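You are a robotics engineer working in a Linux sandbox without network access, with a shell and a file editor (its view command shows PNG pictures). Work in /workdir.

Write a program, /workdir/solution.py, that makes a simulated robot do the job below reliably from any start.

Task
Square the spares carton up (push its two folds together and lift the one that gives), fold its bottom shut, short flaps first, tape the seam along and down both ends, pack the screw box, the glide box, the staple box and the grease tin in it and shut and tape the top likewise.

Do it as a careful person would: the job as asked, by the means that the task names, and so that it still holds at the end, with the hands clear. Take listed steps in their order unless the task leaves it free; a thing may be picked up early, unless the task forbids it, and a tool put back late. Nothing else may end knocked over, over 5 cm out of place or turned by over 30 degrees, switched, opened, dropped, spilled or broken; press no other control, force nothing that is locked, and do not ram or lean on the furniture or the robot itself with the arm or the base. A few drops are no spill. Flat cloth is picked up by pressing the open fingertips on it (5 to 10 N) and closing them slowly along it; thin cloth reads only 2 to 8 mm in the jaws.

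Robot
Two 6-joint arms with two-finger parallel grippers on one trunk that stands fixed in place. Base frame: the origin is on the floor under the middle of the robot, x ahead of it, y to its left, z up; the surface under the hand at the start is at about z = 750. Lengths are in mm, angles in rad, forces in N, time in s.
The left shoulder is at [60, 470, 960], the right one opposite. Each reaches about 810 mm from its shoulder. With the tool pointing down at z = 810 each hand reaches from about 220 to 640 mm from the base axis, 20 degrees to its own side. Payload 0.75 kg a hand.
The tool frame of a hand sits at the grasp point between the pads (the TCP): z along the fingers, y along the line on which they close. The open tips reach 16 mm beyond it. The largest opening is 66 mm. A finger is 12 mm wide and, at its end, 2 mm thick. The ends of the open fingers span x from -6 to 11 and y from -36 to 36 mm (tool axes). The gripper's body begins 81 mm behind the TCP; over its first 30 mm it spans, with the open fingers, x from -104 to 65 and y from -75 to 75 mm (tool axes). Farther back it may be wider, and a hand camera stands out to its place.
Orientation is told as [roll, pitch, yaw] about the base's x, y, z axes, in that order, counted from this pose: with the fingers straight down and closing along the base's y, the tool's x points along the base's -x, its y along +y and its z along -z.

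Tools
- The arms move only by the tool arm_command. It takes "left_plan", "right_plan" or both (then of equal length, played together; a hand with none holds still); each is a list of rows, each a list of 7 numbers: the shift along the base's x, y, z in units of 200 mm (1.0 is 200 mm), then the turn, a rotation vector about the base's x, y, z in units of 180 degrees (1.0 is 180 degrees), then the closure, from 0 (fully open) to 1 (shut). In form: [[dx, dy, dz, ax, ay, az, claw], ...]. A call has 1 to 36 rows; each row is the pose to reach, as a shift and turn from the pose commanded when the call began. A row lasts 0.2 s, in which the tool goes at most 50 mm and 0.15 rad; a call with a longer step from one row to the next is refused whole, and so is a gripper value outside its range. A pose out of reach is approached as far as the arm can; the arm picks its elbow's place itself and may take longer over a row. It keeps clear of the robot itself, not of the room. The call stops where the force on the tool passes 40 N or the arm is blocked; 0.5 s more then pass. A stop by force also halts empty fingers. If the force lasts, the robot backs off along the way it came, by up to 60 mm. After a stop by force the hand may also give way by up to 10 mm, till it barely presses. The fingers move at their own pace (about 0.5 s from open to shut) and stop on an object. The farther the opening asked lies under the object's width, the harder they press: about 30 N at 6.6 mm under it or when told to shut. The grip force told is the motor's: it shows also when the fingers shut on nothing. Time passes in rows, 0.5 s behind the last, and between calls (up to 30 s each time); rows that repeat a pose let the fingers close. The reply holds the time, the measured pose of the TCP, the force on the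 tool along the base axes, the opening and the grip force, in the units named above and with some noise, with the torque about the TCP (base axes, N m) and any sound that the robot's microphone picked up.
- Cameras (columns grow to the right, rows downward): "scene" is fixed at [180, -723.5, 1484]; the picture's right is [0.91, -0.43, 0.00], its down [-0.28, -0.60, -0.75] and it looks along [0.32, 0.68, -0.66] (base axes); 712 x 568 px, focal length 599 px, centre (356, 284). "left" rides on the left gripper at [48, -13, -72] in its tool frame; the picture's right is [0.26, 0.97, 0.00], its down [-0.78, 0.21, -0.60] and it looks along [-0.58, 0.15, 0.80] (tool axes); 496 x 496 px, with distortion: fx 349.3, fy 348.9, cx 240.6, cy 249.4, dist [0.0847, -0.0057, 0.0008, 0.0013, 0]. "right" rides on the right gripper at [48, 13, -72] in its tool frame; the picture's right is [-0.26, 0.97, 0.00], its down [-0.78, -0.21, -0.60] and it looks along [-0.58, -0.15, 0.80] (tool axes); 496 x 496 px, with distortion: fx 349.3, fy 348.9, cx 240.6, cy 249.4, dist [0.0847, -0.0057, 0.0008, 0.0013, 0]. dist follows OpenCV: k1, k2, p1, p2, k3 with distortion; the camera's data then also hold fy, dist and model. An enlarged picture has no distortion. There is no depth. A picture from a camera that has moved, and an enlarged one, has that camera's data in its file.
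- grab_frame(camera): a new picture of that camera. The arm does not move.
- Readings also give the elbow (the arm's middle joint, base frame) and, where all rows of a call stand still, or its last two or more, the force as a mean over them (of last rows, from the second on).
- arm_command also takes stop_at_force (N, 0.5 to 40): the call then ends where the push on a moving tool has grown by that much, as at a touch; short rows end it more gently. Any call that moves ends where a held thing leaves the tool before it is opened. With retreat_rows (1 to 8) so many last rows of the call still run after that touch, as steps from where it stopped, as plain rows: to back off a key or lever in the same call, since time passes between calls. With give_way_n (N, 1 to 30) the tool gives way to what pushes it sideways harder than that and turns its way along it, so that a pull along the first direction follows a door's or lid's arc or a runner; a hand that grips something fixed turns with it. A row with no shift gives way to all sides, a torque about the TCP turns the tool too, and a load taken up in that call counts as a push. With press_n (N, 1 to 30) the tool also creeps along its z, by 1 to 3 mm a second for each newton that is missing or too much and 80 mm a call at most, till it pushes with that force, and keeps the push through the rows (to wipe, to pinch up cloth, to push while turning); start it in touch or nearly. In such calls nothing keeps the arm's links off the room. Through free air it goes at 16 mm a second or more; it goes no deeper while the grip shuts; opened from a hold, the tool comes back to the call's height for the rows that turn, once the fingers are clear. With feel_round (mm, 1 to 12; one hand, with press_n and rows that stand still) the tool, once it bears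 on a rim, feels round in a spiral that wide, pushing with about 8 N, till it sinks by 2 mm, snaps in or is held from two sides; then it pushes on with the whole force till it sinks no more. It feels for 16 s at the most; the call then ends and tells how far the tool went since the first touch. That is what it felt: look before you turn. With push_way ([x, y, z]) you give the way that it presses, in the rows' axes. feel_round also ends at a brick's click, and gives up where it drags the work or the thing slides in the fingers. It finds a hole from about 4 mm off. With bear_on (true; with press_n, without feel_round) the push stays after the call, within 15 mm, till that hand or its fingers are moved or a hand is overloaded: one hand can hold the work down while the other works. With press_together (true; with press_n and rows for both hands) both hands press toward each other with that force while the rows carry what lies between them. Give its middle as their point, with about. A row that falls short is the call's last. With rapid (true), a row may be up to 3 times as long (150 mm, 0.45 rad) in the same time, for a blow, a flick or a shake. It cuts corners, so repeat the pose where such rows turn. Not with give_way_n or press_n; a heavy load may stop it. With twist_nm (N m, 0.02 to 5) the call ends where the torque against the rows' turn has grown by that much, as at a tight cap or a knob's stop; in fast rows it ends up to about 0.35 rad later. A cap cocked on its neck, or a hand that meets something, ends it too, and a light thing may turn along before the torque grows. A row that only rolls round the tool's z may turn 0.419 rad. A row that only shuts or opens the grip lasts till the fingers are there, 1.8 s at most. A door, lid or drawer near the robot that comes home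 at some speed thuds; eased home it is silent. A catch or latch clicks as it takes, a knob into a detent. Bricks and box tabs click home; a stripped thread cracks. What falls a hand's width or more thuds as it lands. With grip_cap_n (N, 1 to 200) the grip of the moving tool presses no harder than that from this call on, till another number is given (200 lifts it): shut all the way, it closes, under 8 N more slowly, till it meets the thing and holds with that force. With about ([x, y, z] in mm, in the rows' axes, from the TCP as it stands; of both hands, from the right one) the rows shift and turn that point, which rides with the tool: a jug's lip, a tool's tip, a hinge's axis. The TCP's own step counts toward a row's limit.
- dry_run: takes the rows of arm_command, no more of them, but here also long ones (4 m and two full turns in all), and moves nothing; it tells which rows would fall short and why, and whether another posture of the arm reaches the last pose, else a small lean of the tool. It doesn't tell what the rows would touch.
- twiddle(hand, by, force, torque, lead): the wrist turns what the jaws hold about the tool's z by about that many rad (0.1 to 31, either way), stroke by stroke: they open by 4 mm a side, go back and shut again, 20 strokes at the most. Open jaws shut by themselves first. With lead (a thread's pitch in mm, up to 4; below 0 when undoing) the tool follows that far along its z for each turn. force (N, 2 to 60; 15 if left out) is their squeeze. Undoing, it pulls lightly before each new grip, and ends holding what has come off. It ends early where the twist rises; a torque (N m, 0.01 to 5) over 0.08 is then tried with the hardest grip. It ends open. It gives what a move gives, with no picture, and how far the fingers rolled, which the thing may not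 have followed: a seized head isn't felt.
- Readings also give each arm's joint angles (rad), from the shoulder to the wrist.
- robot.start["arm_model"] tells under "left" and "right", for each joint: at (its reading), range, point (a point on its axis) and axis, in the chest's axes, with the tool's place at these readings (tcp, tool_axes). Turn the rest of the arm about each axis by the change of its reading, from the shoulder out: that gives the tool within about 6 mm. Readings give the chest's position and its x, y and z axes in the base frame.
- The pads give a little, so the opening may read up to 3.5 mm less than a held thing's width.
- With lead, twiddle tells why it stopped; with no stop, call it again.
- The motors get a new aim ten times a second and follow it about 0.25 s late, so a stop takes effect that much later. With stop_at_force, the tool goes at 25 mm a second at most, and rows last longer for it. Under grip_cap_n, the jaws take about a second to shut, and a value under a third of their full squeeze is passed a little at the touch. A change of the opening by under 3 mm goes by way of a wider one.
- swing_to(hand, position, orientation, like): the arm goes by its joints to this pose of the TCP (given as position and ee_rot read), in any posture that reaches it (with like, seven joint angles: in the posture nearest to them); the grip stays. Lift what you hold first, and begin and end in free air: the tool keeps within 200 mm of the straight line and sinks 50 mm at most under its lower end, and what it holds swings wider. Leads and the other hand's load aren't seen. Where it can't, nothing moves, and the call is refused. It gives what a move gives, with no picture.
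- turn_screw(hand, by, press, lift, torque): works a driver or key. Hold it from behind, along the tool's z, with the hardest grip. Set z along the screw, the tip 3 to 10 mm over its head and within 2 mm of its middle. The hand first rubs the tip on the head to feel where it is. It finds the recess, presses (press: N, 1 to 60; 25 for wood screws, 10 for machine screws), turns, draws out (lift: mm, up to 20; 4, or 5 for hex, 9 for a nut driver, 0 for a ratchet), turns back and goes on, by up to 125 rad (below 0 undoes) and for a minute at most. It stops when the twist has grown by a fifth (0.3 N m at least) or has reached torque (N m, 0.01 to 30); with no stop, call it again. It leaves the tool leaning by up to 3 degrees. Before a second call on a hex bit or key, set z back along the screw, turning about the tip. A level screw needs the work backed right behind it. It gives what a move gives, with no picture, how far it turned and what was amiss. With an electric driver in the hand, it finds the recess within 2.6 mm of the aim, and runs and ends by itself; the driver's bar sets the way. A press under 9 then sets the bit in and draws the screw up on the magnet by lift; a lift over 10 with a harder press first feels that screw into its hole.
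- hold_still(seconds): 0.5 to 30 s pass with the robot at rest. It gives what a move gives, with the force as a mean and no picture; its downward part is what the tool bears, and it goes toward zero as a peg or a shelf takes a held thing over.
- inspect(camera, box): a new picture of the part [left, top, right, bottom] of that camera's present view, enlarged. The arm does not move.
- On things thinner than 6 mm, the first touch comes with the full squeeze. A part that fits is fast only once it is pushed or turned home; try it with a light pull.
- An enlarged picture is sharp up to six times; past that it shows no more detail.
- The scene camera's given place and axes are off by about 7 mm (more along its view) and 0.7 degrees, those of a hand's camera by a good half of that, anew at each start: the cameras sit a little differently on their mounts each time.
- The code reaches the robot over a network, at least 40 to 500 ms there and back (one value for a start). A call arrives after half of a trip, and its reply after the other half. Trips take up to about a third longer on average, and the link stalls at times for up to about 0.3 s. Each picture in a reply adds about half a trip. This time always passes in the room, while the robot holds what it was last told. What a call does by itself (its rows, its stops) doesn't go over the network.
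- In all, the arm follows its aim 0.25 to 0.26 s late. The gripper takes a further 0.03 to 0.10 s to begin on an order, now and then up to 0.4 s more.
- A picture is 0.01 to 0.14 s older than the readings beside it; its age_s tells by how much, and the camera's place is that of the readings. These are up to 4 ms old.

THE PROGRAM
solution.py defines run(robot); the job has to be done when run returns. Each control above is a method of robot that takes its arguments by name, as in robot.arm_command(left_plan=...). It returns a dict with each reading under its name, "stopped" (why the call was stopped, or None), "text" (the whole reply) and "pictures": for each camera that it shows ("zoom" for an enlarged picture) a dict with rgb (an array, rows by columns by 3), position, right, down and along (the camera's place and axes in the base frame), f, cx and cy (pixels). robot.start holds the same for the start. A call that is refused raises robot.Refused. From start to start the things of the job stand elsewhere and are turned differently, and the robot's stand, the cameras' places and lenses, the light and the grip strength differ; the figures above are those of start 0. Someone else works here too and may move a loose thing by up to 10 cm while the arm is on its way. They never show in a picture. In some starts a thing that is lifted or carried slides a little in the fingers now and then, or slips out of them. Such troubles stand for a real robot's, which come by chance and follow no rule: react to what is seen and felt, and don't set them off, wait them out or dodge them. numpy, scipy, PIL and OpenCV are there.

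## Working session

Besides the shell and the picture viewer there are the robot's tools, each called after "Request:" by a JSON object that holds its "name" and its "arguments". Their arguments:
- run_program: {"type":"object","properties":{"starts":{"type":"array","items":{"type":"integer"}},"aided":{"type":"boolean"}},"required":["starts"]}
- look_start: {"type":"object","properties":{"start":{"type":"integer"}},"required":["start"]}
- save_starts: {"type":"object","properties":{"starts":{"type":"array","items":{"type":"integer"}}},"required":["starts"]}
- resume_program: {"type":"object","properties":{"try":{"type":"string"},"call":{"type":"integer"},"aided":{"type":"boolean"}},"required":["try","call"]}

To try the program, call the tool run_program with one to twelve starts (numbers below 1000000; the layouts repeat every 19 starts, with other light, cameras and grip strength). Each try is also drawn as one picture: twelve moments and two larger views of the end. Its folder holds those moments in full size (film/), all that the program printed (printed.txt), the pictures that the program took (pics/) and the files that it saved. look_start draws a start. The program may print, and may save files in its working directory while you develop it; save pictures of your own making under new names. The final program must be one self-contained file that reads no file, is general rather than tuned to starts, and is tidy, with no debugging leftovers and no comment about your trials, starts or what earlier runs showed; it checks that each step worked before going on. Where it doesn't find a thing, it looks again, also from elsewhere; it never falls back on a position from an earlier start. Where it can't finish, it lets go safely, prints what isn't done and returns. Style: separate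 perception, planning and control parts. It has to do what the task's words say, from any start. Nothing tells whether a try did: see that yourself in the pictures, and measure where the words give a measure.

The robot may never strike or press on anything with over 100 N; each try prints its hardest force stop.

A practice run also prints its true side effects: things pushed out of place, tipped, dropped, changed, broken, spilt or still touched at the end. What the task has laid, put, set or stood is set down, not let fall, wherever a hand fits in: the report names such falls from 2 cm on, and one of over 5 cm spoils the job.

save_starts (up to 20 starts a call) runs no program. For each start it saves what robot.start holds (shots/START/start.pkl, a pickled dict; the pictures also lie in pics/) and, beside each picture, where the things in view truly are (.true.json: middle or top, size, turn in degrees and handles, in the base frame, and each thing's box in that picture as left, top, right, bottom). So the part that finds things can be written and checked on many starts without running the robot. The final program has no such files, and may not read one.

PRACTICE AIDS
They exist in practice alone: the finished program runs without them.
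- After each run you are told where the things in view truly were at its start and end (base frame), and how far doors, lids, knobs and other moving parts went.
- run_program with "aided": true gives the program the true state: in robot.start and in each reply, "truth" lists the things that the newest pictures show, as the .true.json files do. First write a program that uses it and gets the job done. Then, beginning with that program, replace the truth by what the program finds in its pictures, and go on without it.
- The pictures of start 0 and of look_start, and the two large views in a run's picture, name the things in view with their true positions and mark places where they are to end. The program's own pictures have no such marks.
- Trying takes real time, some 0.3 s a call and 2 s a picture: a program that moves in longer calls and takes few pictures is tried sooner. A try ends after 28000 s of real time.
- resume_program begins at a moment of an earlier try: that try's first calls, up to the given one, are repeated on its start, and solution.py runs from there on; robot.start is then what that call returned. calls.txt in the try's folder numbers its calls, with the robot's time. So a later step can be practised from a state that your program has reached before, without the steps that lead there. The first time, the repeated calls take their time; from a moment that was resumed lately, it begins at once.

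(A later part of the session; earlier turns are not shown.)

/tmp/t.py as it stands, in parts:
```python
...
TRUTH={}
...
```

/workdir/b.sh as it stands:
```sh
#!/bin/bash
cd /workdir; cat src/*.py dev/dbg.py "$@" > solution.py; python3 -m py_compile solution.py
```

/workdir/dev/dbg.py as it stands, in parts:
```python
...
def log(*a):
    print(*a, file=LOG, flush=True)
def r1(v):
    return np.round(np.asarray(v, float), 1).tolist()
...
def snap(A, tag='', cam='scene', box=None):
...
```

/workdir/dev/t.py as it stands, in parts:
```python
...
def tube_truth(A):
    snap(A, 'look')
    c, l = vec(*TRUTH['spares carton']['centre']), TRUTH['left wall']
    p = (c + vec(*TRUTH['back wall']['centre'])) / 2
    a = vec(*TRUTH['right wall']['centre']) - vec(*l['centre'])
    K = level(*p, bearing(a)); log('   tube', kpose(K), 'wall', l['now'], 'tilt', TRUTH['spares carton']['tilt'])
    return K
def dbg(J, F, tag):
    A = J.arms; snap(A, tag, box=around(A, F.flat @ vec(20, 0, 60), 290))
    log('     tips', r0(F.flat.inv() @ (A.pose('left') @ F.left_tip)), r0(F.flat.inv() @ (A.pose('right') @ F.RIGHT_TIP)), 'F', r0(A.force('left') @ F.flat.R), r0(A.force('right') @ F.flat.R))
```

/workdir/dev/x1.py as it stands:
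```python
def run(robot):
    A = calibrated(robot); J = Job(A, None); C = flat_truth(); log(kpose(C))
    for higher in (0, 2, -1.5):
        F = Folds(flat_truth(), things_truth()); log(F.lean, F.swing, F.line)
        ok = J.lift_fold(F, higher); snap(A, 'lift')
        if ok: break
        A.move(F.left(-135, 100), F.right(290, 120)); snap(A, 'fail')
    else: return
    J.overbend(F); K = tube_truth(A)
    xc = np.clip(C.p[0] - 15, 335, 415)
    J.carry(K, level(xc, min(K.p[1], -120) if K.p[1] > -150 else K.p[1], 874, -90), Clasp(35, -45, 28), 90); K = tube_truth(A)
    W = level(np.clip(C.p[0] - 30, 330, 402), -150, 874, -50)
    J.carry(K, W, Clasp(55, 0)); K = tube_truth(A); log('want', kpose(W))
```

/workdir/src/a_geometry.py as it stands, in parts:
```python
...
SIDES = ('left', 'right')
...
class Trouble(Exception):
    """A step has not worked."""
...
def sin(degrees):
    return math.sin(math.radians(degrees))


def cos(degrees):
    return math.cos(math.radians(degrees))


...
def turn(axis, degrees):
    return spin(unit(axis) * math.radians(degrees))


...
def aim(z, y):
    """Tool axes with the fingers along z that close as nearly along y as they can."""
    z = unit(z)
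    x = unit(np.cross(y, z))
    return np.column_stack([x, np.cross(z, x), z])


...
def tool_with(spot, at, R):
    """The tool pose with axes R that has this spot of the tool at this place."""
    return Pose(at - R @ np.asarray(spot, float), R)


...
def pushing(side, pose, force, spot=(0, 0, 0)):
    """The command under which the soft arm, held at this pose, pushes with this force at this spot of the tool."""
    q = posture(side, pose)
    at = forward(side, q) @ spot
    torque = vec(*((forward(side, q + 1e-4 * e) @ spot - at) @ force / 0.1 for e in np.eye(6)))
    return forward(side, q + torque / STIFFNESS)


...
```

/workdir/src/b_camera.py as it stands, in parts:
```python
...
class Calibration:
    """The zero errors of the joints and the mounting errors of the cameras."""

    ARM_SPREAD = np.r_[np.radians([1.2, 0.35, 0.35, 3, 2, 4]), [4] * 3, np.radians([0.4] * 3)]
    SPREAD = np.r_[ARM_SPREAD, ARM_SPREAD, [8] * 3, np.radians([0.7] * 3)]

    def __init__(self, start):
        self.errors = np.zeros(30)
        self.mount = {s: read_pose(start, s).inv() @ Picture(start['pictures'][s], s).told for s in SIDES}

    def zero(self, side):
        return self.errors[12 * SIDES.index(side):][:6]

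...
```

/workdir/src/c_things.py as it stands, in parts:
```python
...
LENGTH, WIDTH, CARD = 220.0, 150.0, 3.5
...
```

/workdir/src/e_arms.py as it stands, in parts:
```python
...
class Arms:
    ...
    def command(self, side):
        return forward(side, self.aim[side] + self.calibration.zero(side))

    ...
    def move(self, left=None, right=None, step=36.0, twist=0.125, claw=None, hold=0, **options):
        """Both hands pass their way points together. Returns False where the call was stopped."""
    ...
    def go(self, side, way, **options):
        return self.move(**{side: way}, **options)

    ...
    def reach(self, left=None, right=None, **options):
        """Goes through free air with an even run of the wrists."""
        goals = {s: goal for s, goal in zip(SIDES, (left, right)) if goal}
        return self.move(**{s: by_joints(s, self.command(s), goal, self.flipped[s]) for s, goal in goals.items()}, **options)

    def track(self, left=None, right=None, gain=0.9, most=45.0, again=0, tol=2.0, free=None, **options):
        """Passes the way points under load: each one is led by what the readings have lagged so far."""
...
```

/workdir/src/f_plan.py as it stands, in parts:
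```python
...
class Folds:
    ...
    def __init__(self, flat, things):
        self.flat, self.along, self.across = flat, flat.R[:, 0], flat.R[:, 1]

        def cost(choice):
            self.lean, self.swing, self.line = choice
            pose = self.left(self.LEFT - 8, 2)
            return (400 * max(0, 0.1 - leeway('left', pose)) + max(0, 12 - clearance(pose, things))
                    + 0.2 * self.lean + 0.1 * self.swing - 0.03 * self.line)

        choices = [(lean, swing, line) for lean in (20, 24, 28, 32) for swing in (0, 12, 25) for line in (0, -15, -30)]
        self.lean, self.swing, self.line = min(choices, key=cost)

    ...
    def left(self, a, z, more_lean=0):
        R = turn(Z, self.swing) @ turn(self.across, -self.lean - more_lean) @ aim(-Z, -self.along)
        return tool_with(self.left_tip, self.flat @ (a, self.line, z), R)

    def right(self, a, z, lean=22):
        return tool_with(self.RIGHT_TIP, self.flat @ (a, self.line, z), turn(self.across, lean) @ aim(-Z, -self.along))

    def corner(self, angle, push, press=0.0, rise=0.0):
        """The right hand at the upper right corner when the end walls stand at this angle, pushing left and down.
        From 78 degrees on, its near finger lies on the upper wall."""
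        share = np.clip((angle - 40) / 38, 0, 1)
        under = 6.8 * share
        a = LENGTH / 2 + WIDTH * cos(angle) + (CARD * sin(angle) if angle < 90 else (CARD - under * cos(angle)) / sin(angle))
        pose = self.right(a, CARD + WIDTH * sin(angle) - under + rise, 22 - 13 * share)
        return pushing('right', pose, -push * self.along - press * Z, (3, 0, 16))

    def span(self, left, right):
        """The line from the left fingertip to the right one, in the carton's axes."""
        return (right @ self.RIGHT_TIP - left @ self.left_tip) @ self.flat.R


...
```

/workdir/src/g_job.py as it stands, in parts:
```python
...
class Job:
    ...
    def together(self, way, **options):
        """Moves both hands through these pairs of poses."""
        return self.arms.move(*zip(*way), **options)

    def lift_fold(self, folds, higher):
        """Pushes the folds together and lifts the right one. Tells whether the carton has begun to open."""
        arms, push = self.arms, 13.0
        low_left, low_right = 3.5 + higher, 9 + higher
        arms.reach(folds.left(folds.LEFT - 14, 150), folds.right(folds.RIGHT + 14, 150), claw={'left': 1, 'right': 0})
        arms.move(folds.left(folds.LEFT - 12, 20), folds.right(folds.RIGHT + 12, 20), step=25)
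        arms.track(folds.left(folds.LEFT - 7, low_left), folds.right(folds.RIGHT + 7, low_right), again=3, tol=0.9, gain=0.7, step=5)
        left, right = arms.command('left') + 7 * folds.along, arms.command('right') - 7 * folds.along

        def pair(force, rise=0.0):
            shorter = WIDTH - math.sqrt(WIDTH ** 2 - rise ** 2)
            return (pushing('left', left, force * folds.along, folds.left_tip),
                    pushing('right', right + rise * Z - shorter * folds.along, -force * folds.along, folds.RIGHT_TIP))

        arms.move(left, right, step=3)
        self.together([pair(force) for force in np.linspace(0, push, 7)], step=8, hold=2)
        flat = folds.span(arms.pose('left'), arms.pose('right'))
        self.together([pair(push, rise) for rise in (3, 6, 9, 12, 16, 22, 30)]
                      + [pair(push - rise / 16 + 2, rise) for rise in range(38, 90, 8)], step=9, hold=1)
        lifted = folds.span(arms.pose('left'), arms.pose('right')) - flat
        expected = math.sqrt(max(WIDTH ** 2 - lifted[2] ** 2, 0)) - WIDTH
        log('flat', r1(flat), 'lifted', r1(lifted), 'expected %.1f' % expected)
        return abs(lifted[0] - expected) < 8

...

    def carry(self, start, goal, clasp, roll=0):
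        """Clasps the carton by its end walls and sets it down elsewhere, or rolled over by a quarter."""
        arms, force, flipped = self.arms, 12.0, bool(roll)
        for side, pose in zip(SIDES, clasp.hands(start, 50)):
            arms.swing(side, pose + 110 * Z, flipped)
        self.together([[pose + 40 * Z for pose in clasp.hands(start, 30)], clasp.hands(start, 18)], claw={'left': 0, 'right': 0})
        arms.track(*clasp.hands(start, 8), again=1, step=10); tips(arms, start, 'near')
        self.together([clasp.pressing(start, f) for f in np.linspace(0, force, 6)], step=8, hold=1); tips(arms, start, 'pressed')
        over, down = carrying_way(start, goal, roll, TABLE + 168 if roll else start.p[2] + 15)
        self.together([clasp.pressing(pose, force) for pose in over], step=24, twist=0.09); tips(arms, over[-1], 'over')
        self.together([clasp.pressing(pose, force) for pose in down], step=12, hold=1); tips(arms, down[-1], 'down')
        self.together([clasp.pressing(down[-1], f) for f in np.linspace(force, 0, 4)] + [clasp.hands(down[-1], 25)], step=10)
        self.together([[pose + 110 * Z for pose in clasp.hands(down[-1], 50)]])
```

```bash
cd /workdir && python3 - <<'EOF'
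p='src/f_plan.py'; s=open(p).read()
a=s.index('    def corner(self'); b=s.index('    def span(')
s=s[:a]+'''    def corner(self, angle, push, press=0.0, rise=0.0):
        """The right fingertip in the upper right corner when the end walls stand at this angle, pushing left and down."""
        share = np.clip((angle - 40) / 38, 0, 1)
        pose = self.right(LENGTH / 2 + WIDTH * cos(angle), CARD + WIDTH * sin(angle) - 1.5 * share + rise, 22 - 16 * share)
        return pushing('right', pose, -push * self.along - press * Z, self.RIGHT_TIP)

'''+s[b:]
s=s.replace("self.flat @ (a, self.line, z), R)","self.flat @ (a, self.line, z + self.floor['left']), R)")
s=s.replace("        return tool_with(self.RIGHT_TIP, self.flat @ (a, self.line, z), turn(self.across, lean) @ aim(-Z, -self.along))","        R = turn(self.across, lean) @ aim(-Z, -self.along)\n        return tool_with(self.RIGHT_TIP, self.flat @ (a, self.line, z + self.floor['right']), R)")
s=s.replace("flat, flat.R[:, 0], flat.R[:, 1]\n","flat, flat.R[:, 0], flat.R[:, 1]\n        self.floor = {'left': 0.0, 'right': 0.0}\n")
open(p,'w').write(s)
p='src/g_job.py'; s=open(p).read()
a=s.index('    def lift_fold('); b=s.index('    def carry(')
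s=s[:a]+'''    def feel_table(self, folds):
        """Finds the table beside each fold with the fingertip."""
        arms = self.arms
        arms.move(folds.left(folds.LEFT - 12, 22), folds.right(folds.RIGHT + 12, 22), step=25)
        height, felt = {'left': 7.5, 'right': 6.7}, {}
        for _ in range(7):
            goals = {'left': folds.left(folds.LEFT - 12, height['left']), 'right': folds.right(folds.RIGHT + 12, height['right'])}
            arms.move(**{side: goals[side] for side in SIDES if side not in felt}, step=4, hold=1)
            for side in set(SIDES) - set(felt):
                held_up = arms.pose(side).p[2] - goals[side].p[2]
                if held_up > 2.5:
                    felt[side] = height[side] + held_up - (1.5 if side == 'left' else 0.7)
                height[side] -= 3
            if len(felt) == 2:
                folds.floor = felt; log('floor', felt)
                return
        raise Trouble('the table was not felt beside the carton')

    def lift_fold(self, folds, higher):
        """Pushes the folds together and lifts the right one. Tells whether the carton has begun to open."""
        arms, push = self.arms, 14.0
        arms.reach(folds.left(folds.LEFT - 14, 150), folds.right(folds.RIGHT + 14, 150), claw={'left': 1, 'right': 0})
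        self.feel_table(folds)
        arms.move(folds.left(folds.LEFT - 12, 12), folds.right(folds.RIGHT + 12, 20), step=10)
        arms.track(folds.left(folds.LEFT - 7, 2.8), folds.right(folds.RIGHT + 7, 10 + higher), again=4, tol=0.9, gain=0.7, step=5)
        left, right = arms.command('left') + 7 * folds.along, arms.command('right') - 7 * folds.along

        def pair(force, rise=0.0):
            shorter = WIDTH - math.sqrt(WIDTH ** 2 - rise ** 2)
            return (pushing('left', left, force * folds.along - force / 7 * Z, folds.left_tip),
                    pushing('right', right + rise * Z - shorter * folds.along, -force * folds.along, folds.RIGHT_TIP))

        arms.move(left, right, step=3)
        self.together([pair(force) for force in np.linspace(0, push, 7)], step=8, hold=2); dbg(self, folds, 'push')
        flat = folds.span(arms.pose('left'), arms.pose('right'))
        rises = (3, 6, 9, 12, 16, 22, 30, 38, 46, 54, 62)
        self.together([pair(push, rise) for rise in rises], step=9, hold=1)
        lifted = folds.span(arms.pose('left'), arms.pose('right')) - flat
        expected = math.sqrt(max(WIDTH ** 2 - (lifted[2] + 5) ** 2, 0)) - WIDTH
        log('flat', r1(flat), 'lifted', r1(lifted), 'expected %.1f' % expected)
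        if flat[0] > folds.RIGHT - folds.LEFT - 12 and -8 < lifted[0] - expected < 4.5:
            return True
        self.together([pair(push, 30), pair(push, 8), pair(push / 2), pair(0)], step=9)
        self.together([(left - 15 * folds.along + rise * Z, right + 15 * folds.along + rise * Z) for rise in (5, 150)])
        return False

    def overbend(self, folds):
        """Takes the end walls far past square, since they spring back."""
        arms = self.arms
        pushes = [(d, np.interp(d, (28, 70), (13, 4.5))) for d in range(30, 80, 4)]
        self.together([(pushing('left', folds.left(folds.LEFT, 3, max(0, d - 40) / 4), push * folds.along, folds.left_tip),
                        folds.corner(d, push)) for d, push in pushes], step=10); dbg(self, folds, '78')
        arms.go('right', [folds.corner(78, 5, press) for press in (6, 11, 15)], step=4, hold=1); dbg(self, folds, 'press')
        arms.go('left', [folds.left(folds.LEFT - 20, 40, 10), folds.left(folds.LEFT - 150, 230, 10)])
        arms.go('right', [folds.corner(d, np.interp(d, (90, 115), (5, 2)), np.interp(d, (100, 125), (15, 6))) for d in range(81, 136, 3)], step=10, hold=2); dbg(self, folds, '135')
        arms.go('right', [folds.corner(d, 0, 0, 141 - d) for d in range(135, 85, -9)], step=14)

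'''+s[b:]
open(p,'w').write(s)
p='src/b_camera.py'; s=open(p).read()
s=s.replace("[4] * 3, np.radians([0.4] * 3)]","3, 3, 8, np.radians([0.4] * 3)]").replace("[8] * 3, np.radians([0.7] * 3)]","6, 6, 14, np.radians([0.7] * 3)]")
open(p,'w').write(s)
p='dev/x1.py'; s=open(p).read()
s=s.replace("for higher in (0, 2, -1.5)","for higher in (0, 1.5, -1)").replace("        A.move(F.left(-135, 100), F.right(290, 120)); snap(A, 'fail')\n","        snap(A, 'fail')\n")
s=s.replace("J.overbend(F); K = tube_truth(A)\n","J.overbend(F); K = tube_truth(A)\n    if TRUTH['left wall']['now'] < 70: return\n")
open(p,'w').write(s)
EOF
grep -h CAL runs/055*/log.txt | python3 -c "
import sys,numpy as np
np.set_printoptions(precision=1,suppress=True,linewidth=200)
for l in sys.stdin:
    e=np.array(eval(l.split(' ',2)[2])); print(e[6:9],np.degrees(e[9:12]),e[18:21],np.degrees(e[21:24]),e[24:27],np.degrees(e[27:]))"
./b.sh dev/t.py dev/x1.py
```

```text
[-2.  -0.9  0.5] [0.2 0.1 0.1] [-1.9 -1.3 -3. ] [-0.  -0.2 -0.2] [ 4.   0.1 10.9] [-1.2  0.3  0.1]
[-1.5 -1.1 -2.8] [-0.  -0.1 -0.1] [ 5.6 -2.5  2.5] [-0.3  0.   0. ] [ 3.7  5.3 14.3] [-0.3 -1.   0. ]
[ -1.7   3.3 -13.3] [0.1 0.1 0.1] [-3.4  0.2 -0.6] [ 0.2 -0.1 -0. ] [ 2.6 -1.6 -1. ] [-0.7 -0.1 -0.6]
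```

Request:
{"name": "run_program", "arguments": {"starts": [3,6,0], "aided": true}}

```text
start 3: the program ran to its end; ended at 155 s after 73 calls; force stops 0; side effects: none; picture: runs/056_start3/film.png
truly, at the start (base frame, mm): spares carton middle [350.0, -94.0, 752.0], turned -89.0 degrees; screw box middle [411.0, 369.0, 771.0], turned -161.0 degrees; spares carton inside top [308.0, -95.0, 828.0], turned -89.0 degrees; glide box middle [358.0, 240.0, 781.0], turned -161.0 degrees; staple box middle [324.0, 336.0, 768.0], turned -161.0 degrees; grease tin middle [445.0, 270.0, 774.0], turned -161.0 degrees; spares carton left bottom flap middle [267.0, -61.0, 758.0], turned to 0.0 degrees (shut 90.0, open 0.0); spares carton left wall middle [349.0, -59.0, 758.0], turned to 2.0 degrees (shut 90.0, open 0.0); spares carton front bottom flap middle [264.0, -96.0, 752.0], turned to 0.0 degrees (shut 90.0, open 0.0); picking tray middle [384.0, 304.0, 757.0], turned -161.0 degrees; spares carton left top flap middle [431.0, -57.0, 758.0], turned to 0.0 degrees (shut 90.0, open 0.0); spares carton front top flap middle [436.0, -92.0, 752.0], turned to 0.0 degrees (shut 90.0, open 0.0); spares carton back bottom flap middle [268.0, -246.0, 761.0], turned to 0.0 degrees (shut 90.0, open 0.0); spares carton back wall middle [354.0, -244.0, 761.0], turned to 178.0 degrees (shut 90.0, open 0.0); spares carton right bottom flap middle [272.0, -281.0, 754.0], turned to -0.0 degrees (shut 90.0, open 0.0); spares carton right wall middle [355.0, -279.0, 754.0], turned to 2.0 degrees (shut 90.0, open 0.0)
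truly, at the end (base frame, mm): spares carton middle [286.0, -181.0, 874.0], turned -12.0 degrees; screw box middle [411.0, 369.0, 771.0], turned -161.0 degrees; spares carton inside top [302.0, -106.0, 916.0], turned -12.0 degrees; glide box middle [358.0, 240.0, 781.0], turned -161.0 degrees; staple box middle [324.0, 336.0, 768.0], turned -161.0 degrees; grease tin middle [445.0, 270.0, 774.0], turned -161.0 degrees; spares carton left bottom flap middle [231.0, -102.0, 956.0], turned to 0.0 degrees (shut 90.0, open 0.0); spares carton right bottom flap middle [449.0, -152.0, 956.0], turned to -0.0 degrees (shut 90.0, open 0.0); spares carton left wall middle [231.0, -102.0, 874.0], turned to 56.4 degrees (shut 90.0, open 0.0); spares carton front bottom flap middle [286.0, -181.0, 960.0], turned to 0.1 degrees (shut 90.0, open 0.0); spares carton right wall middle [449.0, -152.0, 874.0], turned to 56.4 degrees (shut 90.0, open 0.0); spares carton back bottom flap middle [394.0, -73.0, 960.0], turned to 0.0 degrees (shut 90.0, open 0.0); spares carton back wall middle [394.0, -73.0, 874.0], turned to 123.6 degrees (shut 90.0, open 0.0); spares carton left top flap middle [231.0, -102.0, 792.0], turned to 0.0 degrees (shut 90.0, open 0.0); spares carton right top flap middle [449.0, -152.0, 792.0], turned to -0.0 degrees (shut 90.0, open 0.0); spares carton front top flap middle [286.0, -180.0, 788.0], turned to 0.5 degrees (shut 90.0, open 0.0)
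truly, parts that move: spares carton left bottom flap turns from 90 (shut) to 0 (open) degrees: 0 at the start, 0 to 0 on the way, 0 at the end; spares carton left wall turns from 90 (shut) to 0 (open) degrees: 2 at the start, 2 to 135 on the way, 56.4 at the end; spares carton front bottom flap turns from 90 (shut) to 0 (open) degrees: 0 at the start, 0 to 0.1 on the way, 0.1 at the end; spares carton left top flap turns from 90 (shut) to 0 (open) degrees: 0 at the start, 0 to 0 on the way, 0 at the end; spares carton front top flap turns from 90 (shut) to 0 (open) degrees: 0 at the start, 0 to 0.7 on the way, 0.5 at the end; spares carton back bottom flap turns from 90 (shut) to 0 (open) degrees: 0 at the start, 0 to 0 on the way, 0 at the end; spares carton back wall turns from 90 (shut) to 0 (open) degrees: 178 at the start, 45 to 178 on the way, 123.6 at the end; spares carton right bottom flap turns from 90 (shut) to 0 (open) degrees: -0 at the start, -0 to -0 on the way, -0 at the end

start 6: the program ran to its end; ended at 147 s after 76 calls; force stops 0; side effects: none; picture: runs/056_start6/film.png
truly, at the start (base frame, mm): spares carton middle [429.0, -200.0, 752.0], turned -90.0 degrees; screw box middle [475.0, 156.0, 771.0], turned 166.0 degrees; spares carton inside top [387.0, -200.0, 828.0], turned -90.0 degrees; glide box middle [361.0, 78.0, 781.0], turned 166.0 degrees; staple box middle [386.0, 177.0, 768.0], turned 166.0 degrees; grease tin middle [450.0, 55.0, 774.0], turned 166.0 degrees; picking tray middle [418.0, 117.0, 757.0], turned 166.0 degrees; spares carton left bottom flap middle [347.0, -165.0, 758.0], turned to 0.0 degrees (shut 90.0, open 0.0); spares carton front bottom flap middle [343.0, -200.0, 752.0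], turned to 0.0 degrees (shut 90.0, open 0.0); spares carton left wall middle [429.0, -165.0, 758.0], turned to 2.0 degrees (shut 90.0, open 0.0); spares carton back bottom flap middle [343.0, -350.0, 761.0], turned to 0.0 degrees (shut 90.0, open 0.0); spares carton back wall middle [429.0, -350.0, 761.0], turned to 178.0 degrees (shut 90.0, open 0.0); spares carton right bottom flap middle [347.0, -385.0, 754.0], turned to -0.0 degrees (shut 90.0, open 0.0); spares carton left top flap middle [512.0, -165.0, 758.0], turned to 0.0 degrees (shut 90.0, open 0.0); screw middle [636.0, -76.0, 821.0], turned -90.0 degrees; spares carton right wall middle [429.0, -385.0, 754.0], turned to 2.0 degrees (shut 90.0, open 0.0)
truly, at the end (base frame, mm): spares carton middle [350.0, -182.0, 874.0], turned -9.0 degrees; screw box middle [475.0, 156.0, 771.0], turned 166.0 degrees; glide box middle [361.0, 78.0, 781.0], turned 166.0 degrees; staple box middle [386.0, 177.0, 768.0], turned 166.0 degrees; grease tin middle [450.0, 55.0, 774.0], turned 166.0 degrees; spares carton left bottom flap middle [291.0, -106.0, 956.0], turned to 0.0 degrees (shut 90.0, open 0.0); spares carton right bottom flap middle [511.0, -143.0, 956.0], turned to 1.4 degrees (shut 90.0, open 0.0); spares carton left wall middle [291.0, -106.0, 874.0], turned to 55.9 degrees (shut 90.0, open 0.0); spares carton back bottom flap middle [453.0, -69.0, 960.0], turned to 0.0 degrees (shut 90.0, open 0.0); spares carton front bottom flap middle [350.0, -181.0, 960.0], turned to 1.0 degrees (shut 90.0, open 0.0); spares carton right wall middle [511.0, -144.0, 874.0], turned to 55.9 degrees (shut 90.0, open 0.0); spares carton back wall middle [453.0, -69.0, 874.0], turned to 124.1 degrees (shut 90.0, open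 0.0); spares carton left top flap middle [291.0, -106.0, 792.0], turned to 0.0 degrees (shut 90.0, open 0.0); spares carton right top flap middle [511.0, -144.0, 792.0], turned to -0.0 degrees (shut 90.0, open 0.0); carton leaflet middle [770.0, -310.0, 963.0], turned -90.0 degrees; spares carton back top flap middle [453.0, -69.0, 788.0], turned to 0.4 degrees (shut 90.0, open 0.0)
truly, parts that move: spares carton left bottom flap turns from 90 (shut) to 0 (open) degrees: 0 at the start, 0 to 0 on the way, 0 at the end; spares carton front bottom flap turns from 90 (shut) to 0 (open) degrees: 0 at the start, 0 to 1 on the way, 1 at the end; spares carton left wall turns from 90 (shut) to 0 (open) degrees: 2 at the start, 2 to 135 on the way, 55.9 at the end; spares carton back bottom flap turns from 90 (shut) to 0 (open) degrees: 0 at the start, 0 to 0 on the way, 0 at the end; spares carton back wall turns from 90 (shut) to 0 (open) degrees: 178 at the start, 45 to 178 on the way, 124.1 at the end; spares carton right bottom flap turns from 90 (shut) to 0 (open) degrees: -0 at the start, -0 to 1.5 on the way, 1.4 at the end; spares carton left top flap turns from 90 (shut) to 0 (open) degrees: 0 at the start, 0 to 0 on the way, 0 at the end; spares carton right wall turns from 90 (shut) to 0 (open) degrees: 2 at the start, 2 to 135 on the way, 55.9 at the end

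start 0: the program ran to its end; ended at 211 s after 119 calls; force stops 0; side effects: none; picture: runs/056_start0/film.png
truly, at the start (base frame, mm): spares carton middle [442.0, -150.0, 752.0], turned -101.0 degrees; screw box middle [449.0, 157.0, 771.0], turned 64.0 degrees; spares carton inside top [401.0, -142.0, 828.0], turned -101.0 degrees; glide box middle [397.0, 285.0, 781.0], turned 64.0 degrees; staple box middle [488.0, 240.0, 768.0], turned 64.0 degrees; grease tin middle [356.0, 203.0, 774.0], turned 64.0 degrees; spares carton left bottom flap middle [368.0, -100.0, 758.0], turned to 0.0 degrees (shut 90.0, open 0.0); spares carton front bottom flap middle [357.0, -133.0, 752.0], turned to 0.0 degrees (shut 90.0, open 0.0); spares carton left wall middle [449.0, -115.0, 758.0], turned to 2.0 degrees (shut 90.0, open 0.0); spares carton back bottom flap middle [329.0, -280.0, 761.0], turned to 0.0 degrees (shut 90.0, open 0.0); spares carton left top flap middle [530.0, -131.0, 758.0], turned to 0.0 degrees (shut 90.0, open 0.0); spares carton back wall middle [413.0, -297.0, 761.0], turned to 178.0 degrees (shut 90.0, open 0.0); spares carton front top flap middle [527.0, -166.0, 752.0], turned to 0.0 degrees (shut 90.0, open 0.0); spares carton right bottom flap middle [326.0, -316.0, 754.0], turned to -0.0 degrees (shut 90.0, open 0.0); picking tray middle [423.0, 221.0, 757.0], turned 64.0 degrees; spares carton right wall middle [407.0, -332.0, 754.0], turned to 2.0 degrees (shut 90.0, open 0.0)
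truly, at the end (base frame, mm): spares carton middle [347.0, -185.0, 874.0], turned -9.0 degrees; screw box middle [449.0, 157.0, 771.0], turned 64.0 degrees; spares carton inside top [359.0, -109.0, 916.0], turned -9.0 degrees; glide box middle [397.0, 285.0, 781.0], turned 64.0 degrees; staple box middle [488.0, 240.0, 768.0], turned 64.0 degrees; grease tin middle [356.0, 203.0, 774.0], turned 64.0 degrees; spares carton left bottom flap middle [290.0, -111.0, 956.0], turned to 0.0 degrees (shut 90.0, open 0.0); spares carton right bottom flap middle [509.0, -147.0, 956.0], turned to 1.4 degrees (shut 90.0, open 0.0); spares carton left wall middle [290.0, -111.0, 874.0], turned to 54.6 degrees (shut 90.0, open 0.0); spares carton back bottom flap middle [453.0, -74.0, 960.0], turned to 0.0 degrees (shut 90.0, open 0.0); spares carton front bottom flap middle [347.0, -185.0, 960.0], turned to 0.2 degrees (shut 90.0, open 0.0); spares carton right wall middle [510.0, -148.0, 874.0], turned to 54.6 degrees (shut 90.0, open 0.0); spares carton back wall middle [453.0, -74.0, 874.0], turned to 125.4 degrees (shut 90.0, open 0.0); spares carton left top flap middle [290.0, -111.0, 792.0], turned to 0.0 degrees (shut 90.0, open 0.0); spares carton right top flap middle [510.0, -148.0, 792.0], turned to -0.0 degrees (shut 90.0, open 0.0); carton leaflet middle [770.0, -260.0, 963.0], turned -90.0 degrees
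truly, parts that move: spares carton left bottom flap turns from 90 (shut) to 0 (open) degrees: 0 at the start, 0 to 0 on the way, 0 at the end; spares carton front bottom flap turns from 90 (shut) to 0 (open) degrees: 0 at the start, 0 to 0.2 on the way, 0.2 at the end; spares carton left wall turns from 90 (shut) to 0 (open) degrees: 2 at the start, 2 to 135 on the way, 54.6 at the end; spares carton back bottom flap turns from 90 (shut) to 0 (open) degrees: 0 at the start, 0 to 0 on the way, 0 at the end; spares carton left top flap turns from 90 (shut) to 0 (open) degrees: 0 at the start, 0 to 0 on the way, 0 at the end; spares carton back wall turns from 90 (shut) to 0 (open) degrees: 178 at the start, 45 to 178 on the way, 125.4 at the end; spares carton front top flap turns from 90 (shut) to 0 (open) degrees: 0 at the start, 0 to 0.5 on the way, 0.4 at the end; spares carton right bottom flap turns from 90 (shut) to 0 (open) degrees: -0 at the start, -0 to 1.5 on the way, 1.4 at the end
```

```bash
cd /workdir && for s in 3 6 0; do cat runs/056_start$s/log.txt | tail -n +2 | cut -c1-150; done
```

```text
350,-94,750 yaw -89
20 0 0
floor {'left': np.float64(-2.040675956806922), 'right': np.float64(-1.2560854711416594)}
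  snap 1 push lw=2 | ton 352,-96,752 y-89 t0
     tips -109,3,1 258,1,9 F -14,1,-1 16,-3,1
flat [367.3, -1.7, 7.8] lifted [-16.1, -1.5, 65.1] expected -17.4
  snap 2 lift lw=29 | ton 352,-97,752 y-89 t0
  snap 3 78 lw=79 | ton 352,-98,753 y-88 t0
     tips -110,0,0 139,1,150 F 5,7,-8 10,-8,4
  snap 4 press lw=79 | ton 352,-98,753 y-88 t1
     tips -110,0,0 139,1,149 F 5,5,-7 5,0,21
  snap 5 135 lw=135 | ton 352,-98,752 y-88 t0
     tips -257,1,231 4,1,110 F 2,1,-4 12,-7,11
  snap 6 look lw=80 | ton 350,-91,752 y-89 t0
   tube 350,-104,828 yaw -89 wall 80.4 tilt 0
    near t=115 ['-122,0,26', '121,-1,27'] ['1,0,-8', '2,-4,2']
    pressed t=118 ['-112,-2,27', '113,1,28'] ['-15,-3,-1', '11,-3,4']
    over t=124 ['-113,5,27', '112,1,31'] ['-21,-2,-11', '13,-1,-9']
    down t=126 ['-113,3,28', '112,-1,29'] ['-11,-4,2', '13,-6,0']
  snap 7 look lw=90 | ton 258,-121,874 y-91 t90
   tube 334,-122,874 yaw -91 wall 90.2 tilt 90
    near t=141 ['-122,1,-1', '122,-1,-1'] ['-10,-6,0', '3,-6,2']
    pressed t=144 ['-96,-21,4', '98,-6,4'] ['-4,-3,-1', '4,-5,0']
    over t=148 ['-102,14,5', '81,4,3'] ['-11,6,0', '-2,-10,1']
    down t=150 ['-104,15,3', '79,3,3'] ['2,-1,4', '2,0,4']
  snap 8 look lw=56 | ton 286,-181,874 y-12 t90
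   tube 340,-127,874 yaw -13 wall 56.4 tilt 90
want 330,-150,874 yaw -50
429,-200,750 yaw -90
24 0 -30
floor {'left': np.float64(4.175104478800904), 'right': np.float64(1.8034752942628531)}
  snap 1 push lw=2 | ton 431,-202,752 y-90 t0
     tips -111,-24,6 259,-28,14 F -13,2,0 17,3,-3
flat [369.7, -3.4, 8.7] lifted [-17.5, 3.2, 66.9] expected -18.3
  snap 2 lift lw=30 | ton 431,-202,752 y-90 t0
  snap 3 78 lw=82 | ton 429,-202,753 y-89 t1
     tips -111,-29,7 135,-28,154 F 9,11,-5 7,-8,5
  snap 4 press lw=82 | ton 429,-203,754 y-89 t1
     tips -111,-29,7 136,-29,154 F 8,10,-5 4,2,19
  snap 5 135 lw=135 | ton 428,-202,752 y-89 t0
     tips -262,-30,233 4,-28,114 F 7,7,-2 10,-8,12
  snap 6 look lw=79 | ton 423,-192,752 y-93 t0
   tube 422,-206,828 yaw -93 wall 79.3 tilt 0
    near t=109 ['-121,-1,27', '121,0,27'] ['11,8,-8', '2,4,-8']
    pressed t=112 ['-113,2,31', '116,1,28'] ['-19,-5,3', '11,2,3']
    over t=118 ['-110,6,18', '117,1,33'] ['-21,-2,-12', '12,-1,-9']
      ! out of reach
    down t=120 ['-111,-34,21', '116,-11,32'] ['-16,-7,-4', '13,-2,1']
      ! out of reach
      ! out of reach
  snap 7 look lw=85 | ton 337,-200,874 y-88 t90
   tube 414,-204,874 yaw -88 wall 84.8 tilt 90
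    near t=135 ['-122,1,-1', '122,1,0'] ['-1,0,-7', '0,4,-6']
    pressed t=137 ['-91,-27,6', '91,-7,2'] ['5,4,-1', '2,-3,0']
    over t=141 ['-104,11,3', '73,6,2'] ['14,-3,-4', '-5,-13,0']
    down t=143 ['-106,12,1', '71,4,1'] ['0,0,4', '0,-2,3']
  snap 8 look lw=56 | ton 350,-182,874 y-9 t90
   tube 402,-126,874 yaw -10 wall 55.9 tilt 90
want 399,-150,874 yaw -50
442,-150,750 yaw -101
20 0 -30
floor {'right': np.float64(0.4591542856594517), 'left': np.float64(-1.028815224220125)}
  snap 1 push lw=2 | ton 442,-152,752 y-101 t0
     tips -106,-31,1 260,-29,12 F -12,5,3 16,-5,0
flat [366.2, 1.8, 10.9] lifted [-5.7, 3.7, 63.3] expected -16.4
  snap 2 lift lw=2 | ton 441,-152,752 y-101 t0
  snap 3 fail lw=2 | ton 441,-152,752 y-101 t0
20 0 -30
floor {'right': np.float64(0.0034900485302389317), 'left': np.float64(-0.8522594005428346)}
  snap 4 push lw=2 | ton 440,-154,752 y-100 t0
     tips -107,-29,3 259,-29,12 F -4,17,4 16,0,2
flat [366.1, -0.2, 8.5] lifted [-6.9, 2.0, 61.3] expected -15.5
  snap 5 lift lw=2 | ton 438,-152,752 y-101 t0
  snap 6 fail lw=2 | ton 438,-152,752 y-101 t0
20 0 -30
floor {'right': np.float64(-0.02624122931899797), 'left': np.float64(-0.8428612050585116)}
  snap 7 push lw=2 | ton 438,-154,752 y-101 t0
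     tips -107,-29,1 260,-32,8 F -14,1,3 16,-4,-1
flat [366.9, -2.5, 7.0] lifted [-17.1, 3.1, 65.3] expected -17.5
  snap 8 lift lw=28 | ton 439,-155,752 y-100 t0
  snap 9 78 lw=79 | ton 439,-154,753 y-99 t1
     tips -109,-32,1 141,-29,150 F 6,16,-6 14,-9,4
  snap 10 press lw=79 | ton 439,-154,753 y-99 t1
     tips -109,-32,2 140,-29,150 F 6,14,-6 4,3,20
  snap 11 135 lw=135 | ton 438,-154,752 y-99 t0
     tips -259,-26,232 3,-27,110 F 1,3,-4 13,-7,10
  snap 12 look lw=79 | ton 433,-143,752 y-103 t0
   tube 430,-157,828 yaw -103 wall 78.8 tilt 0
    near t=172 ['-124,-1,24', '123,0,27'] ['6,11,-7', '2,-1,-8']
    pressed t=175 ['-112,0,29', '114,1,29'] ['-13,-2,1', '14,0,1']
    over t=181 ['-111,6,28', '114,2,31'] ['-20,-1,-12', '13,-1,-10']
    down t=183 ['-112,2,26', '113,-1,30'] ['-15,-4,-4', '13,-6,1']
  snap 13 look lw=88 | ton 336,-158,874 y-89 t90
   tube 413,-158,874 yaw -89 wall 88.4 tilt 90
    near t=199 ['-122,0,2', '120,1,0'] ['11,10,-4', '-1,5,1']
    pressed t=201 ['-91,-25,3', '90,-8,3'] ['-5,-4,-2', '4,-9,0']
    over t=205 ['-104,10,5', '73,7,3'] ['-12,4,0', '-4,-14,-1']
    down t=207 ['-105,12,2', '72,6,2'] ['2,0,5', '2,3,4']
  snap 14 look lw=55 | ton 347,-185,874 y-9 t90
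   tube 400,-130,874 yaw -10 wall 54.6 tilt 90
want 402,-150,874 yaw -50
```

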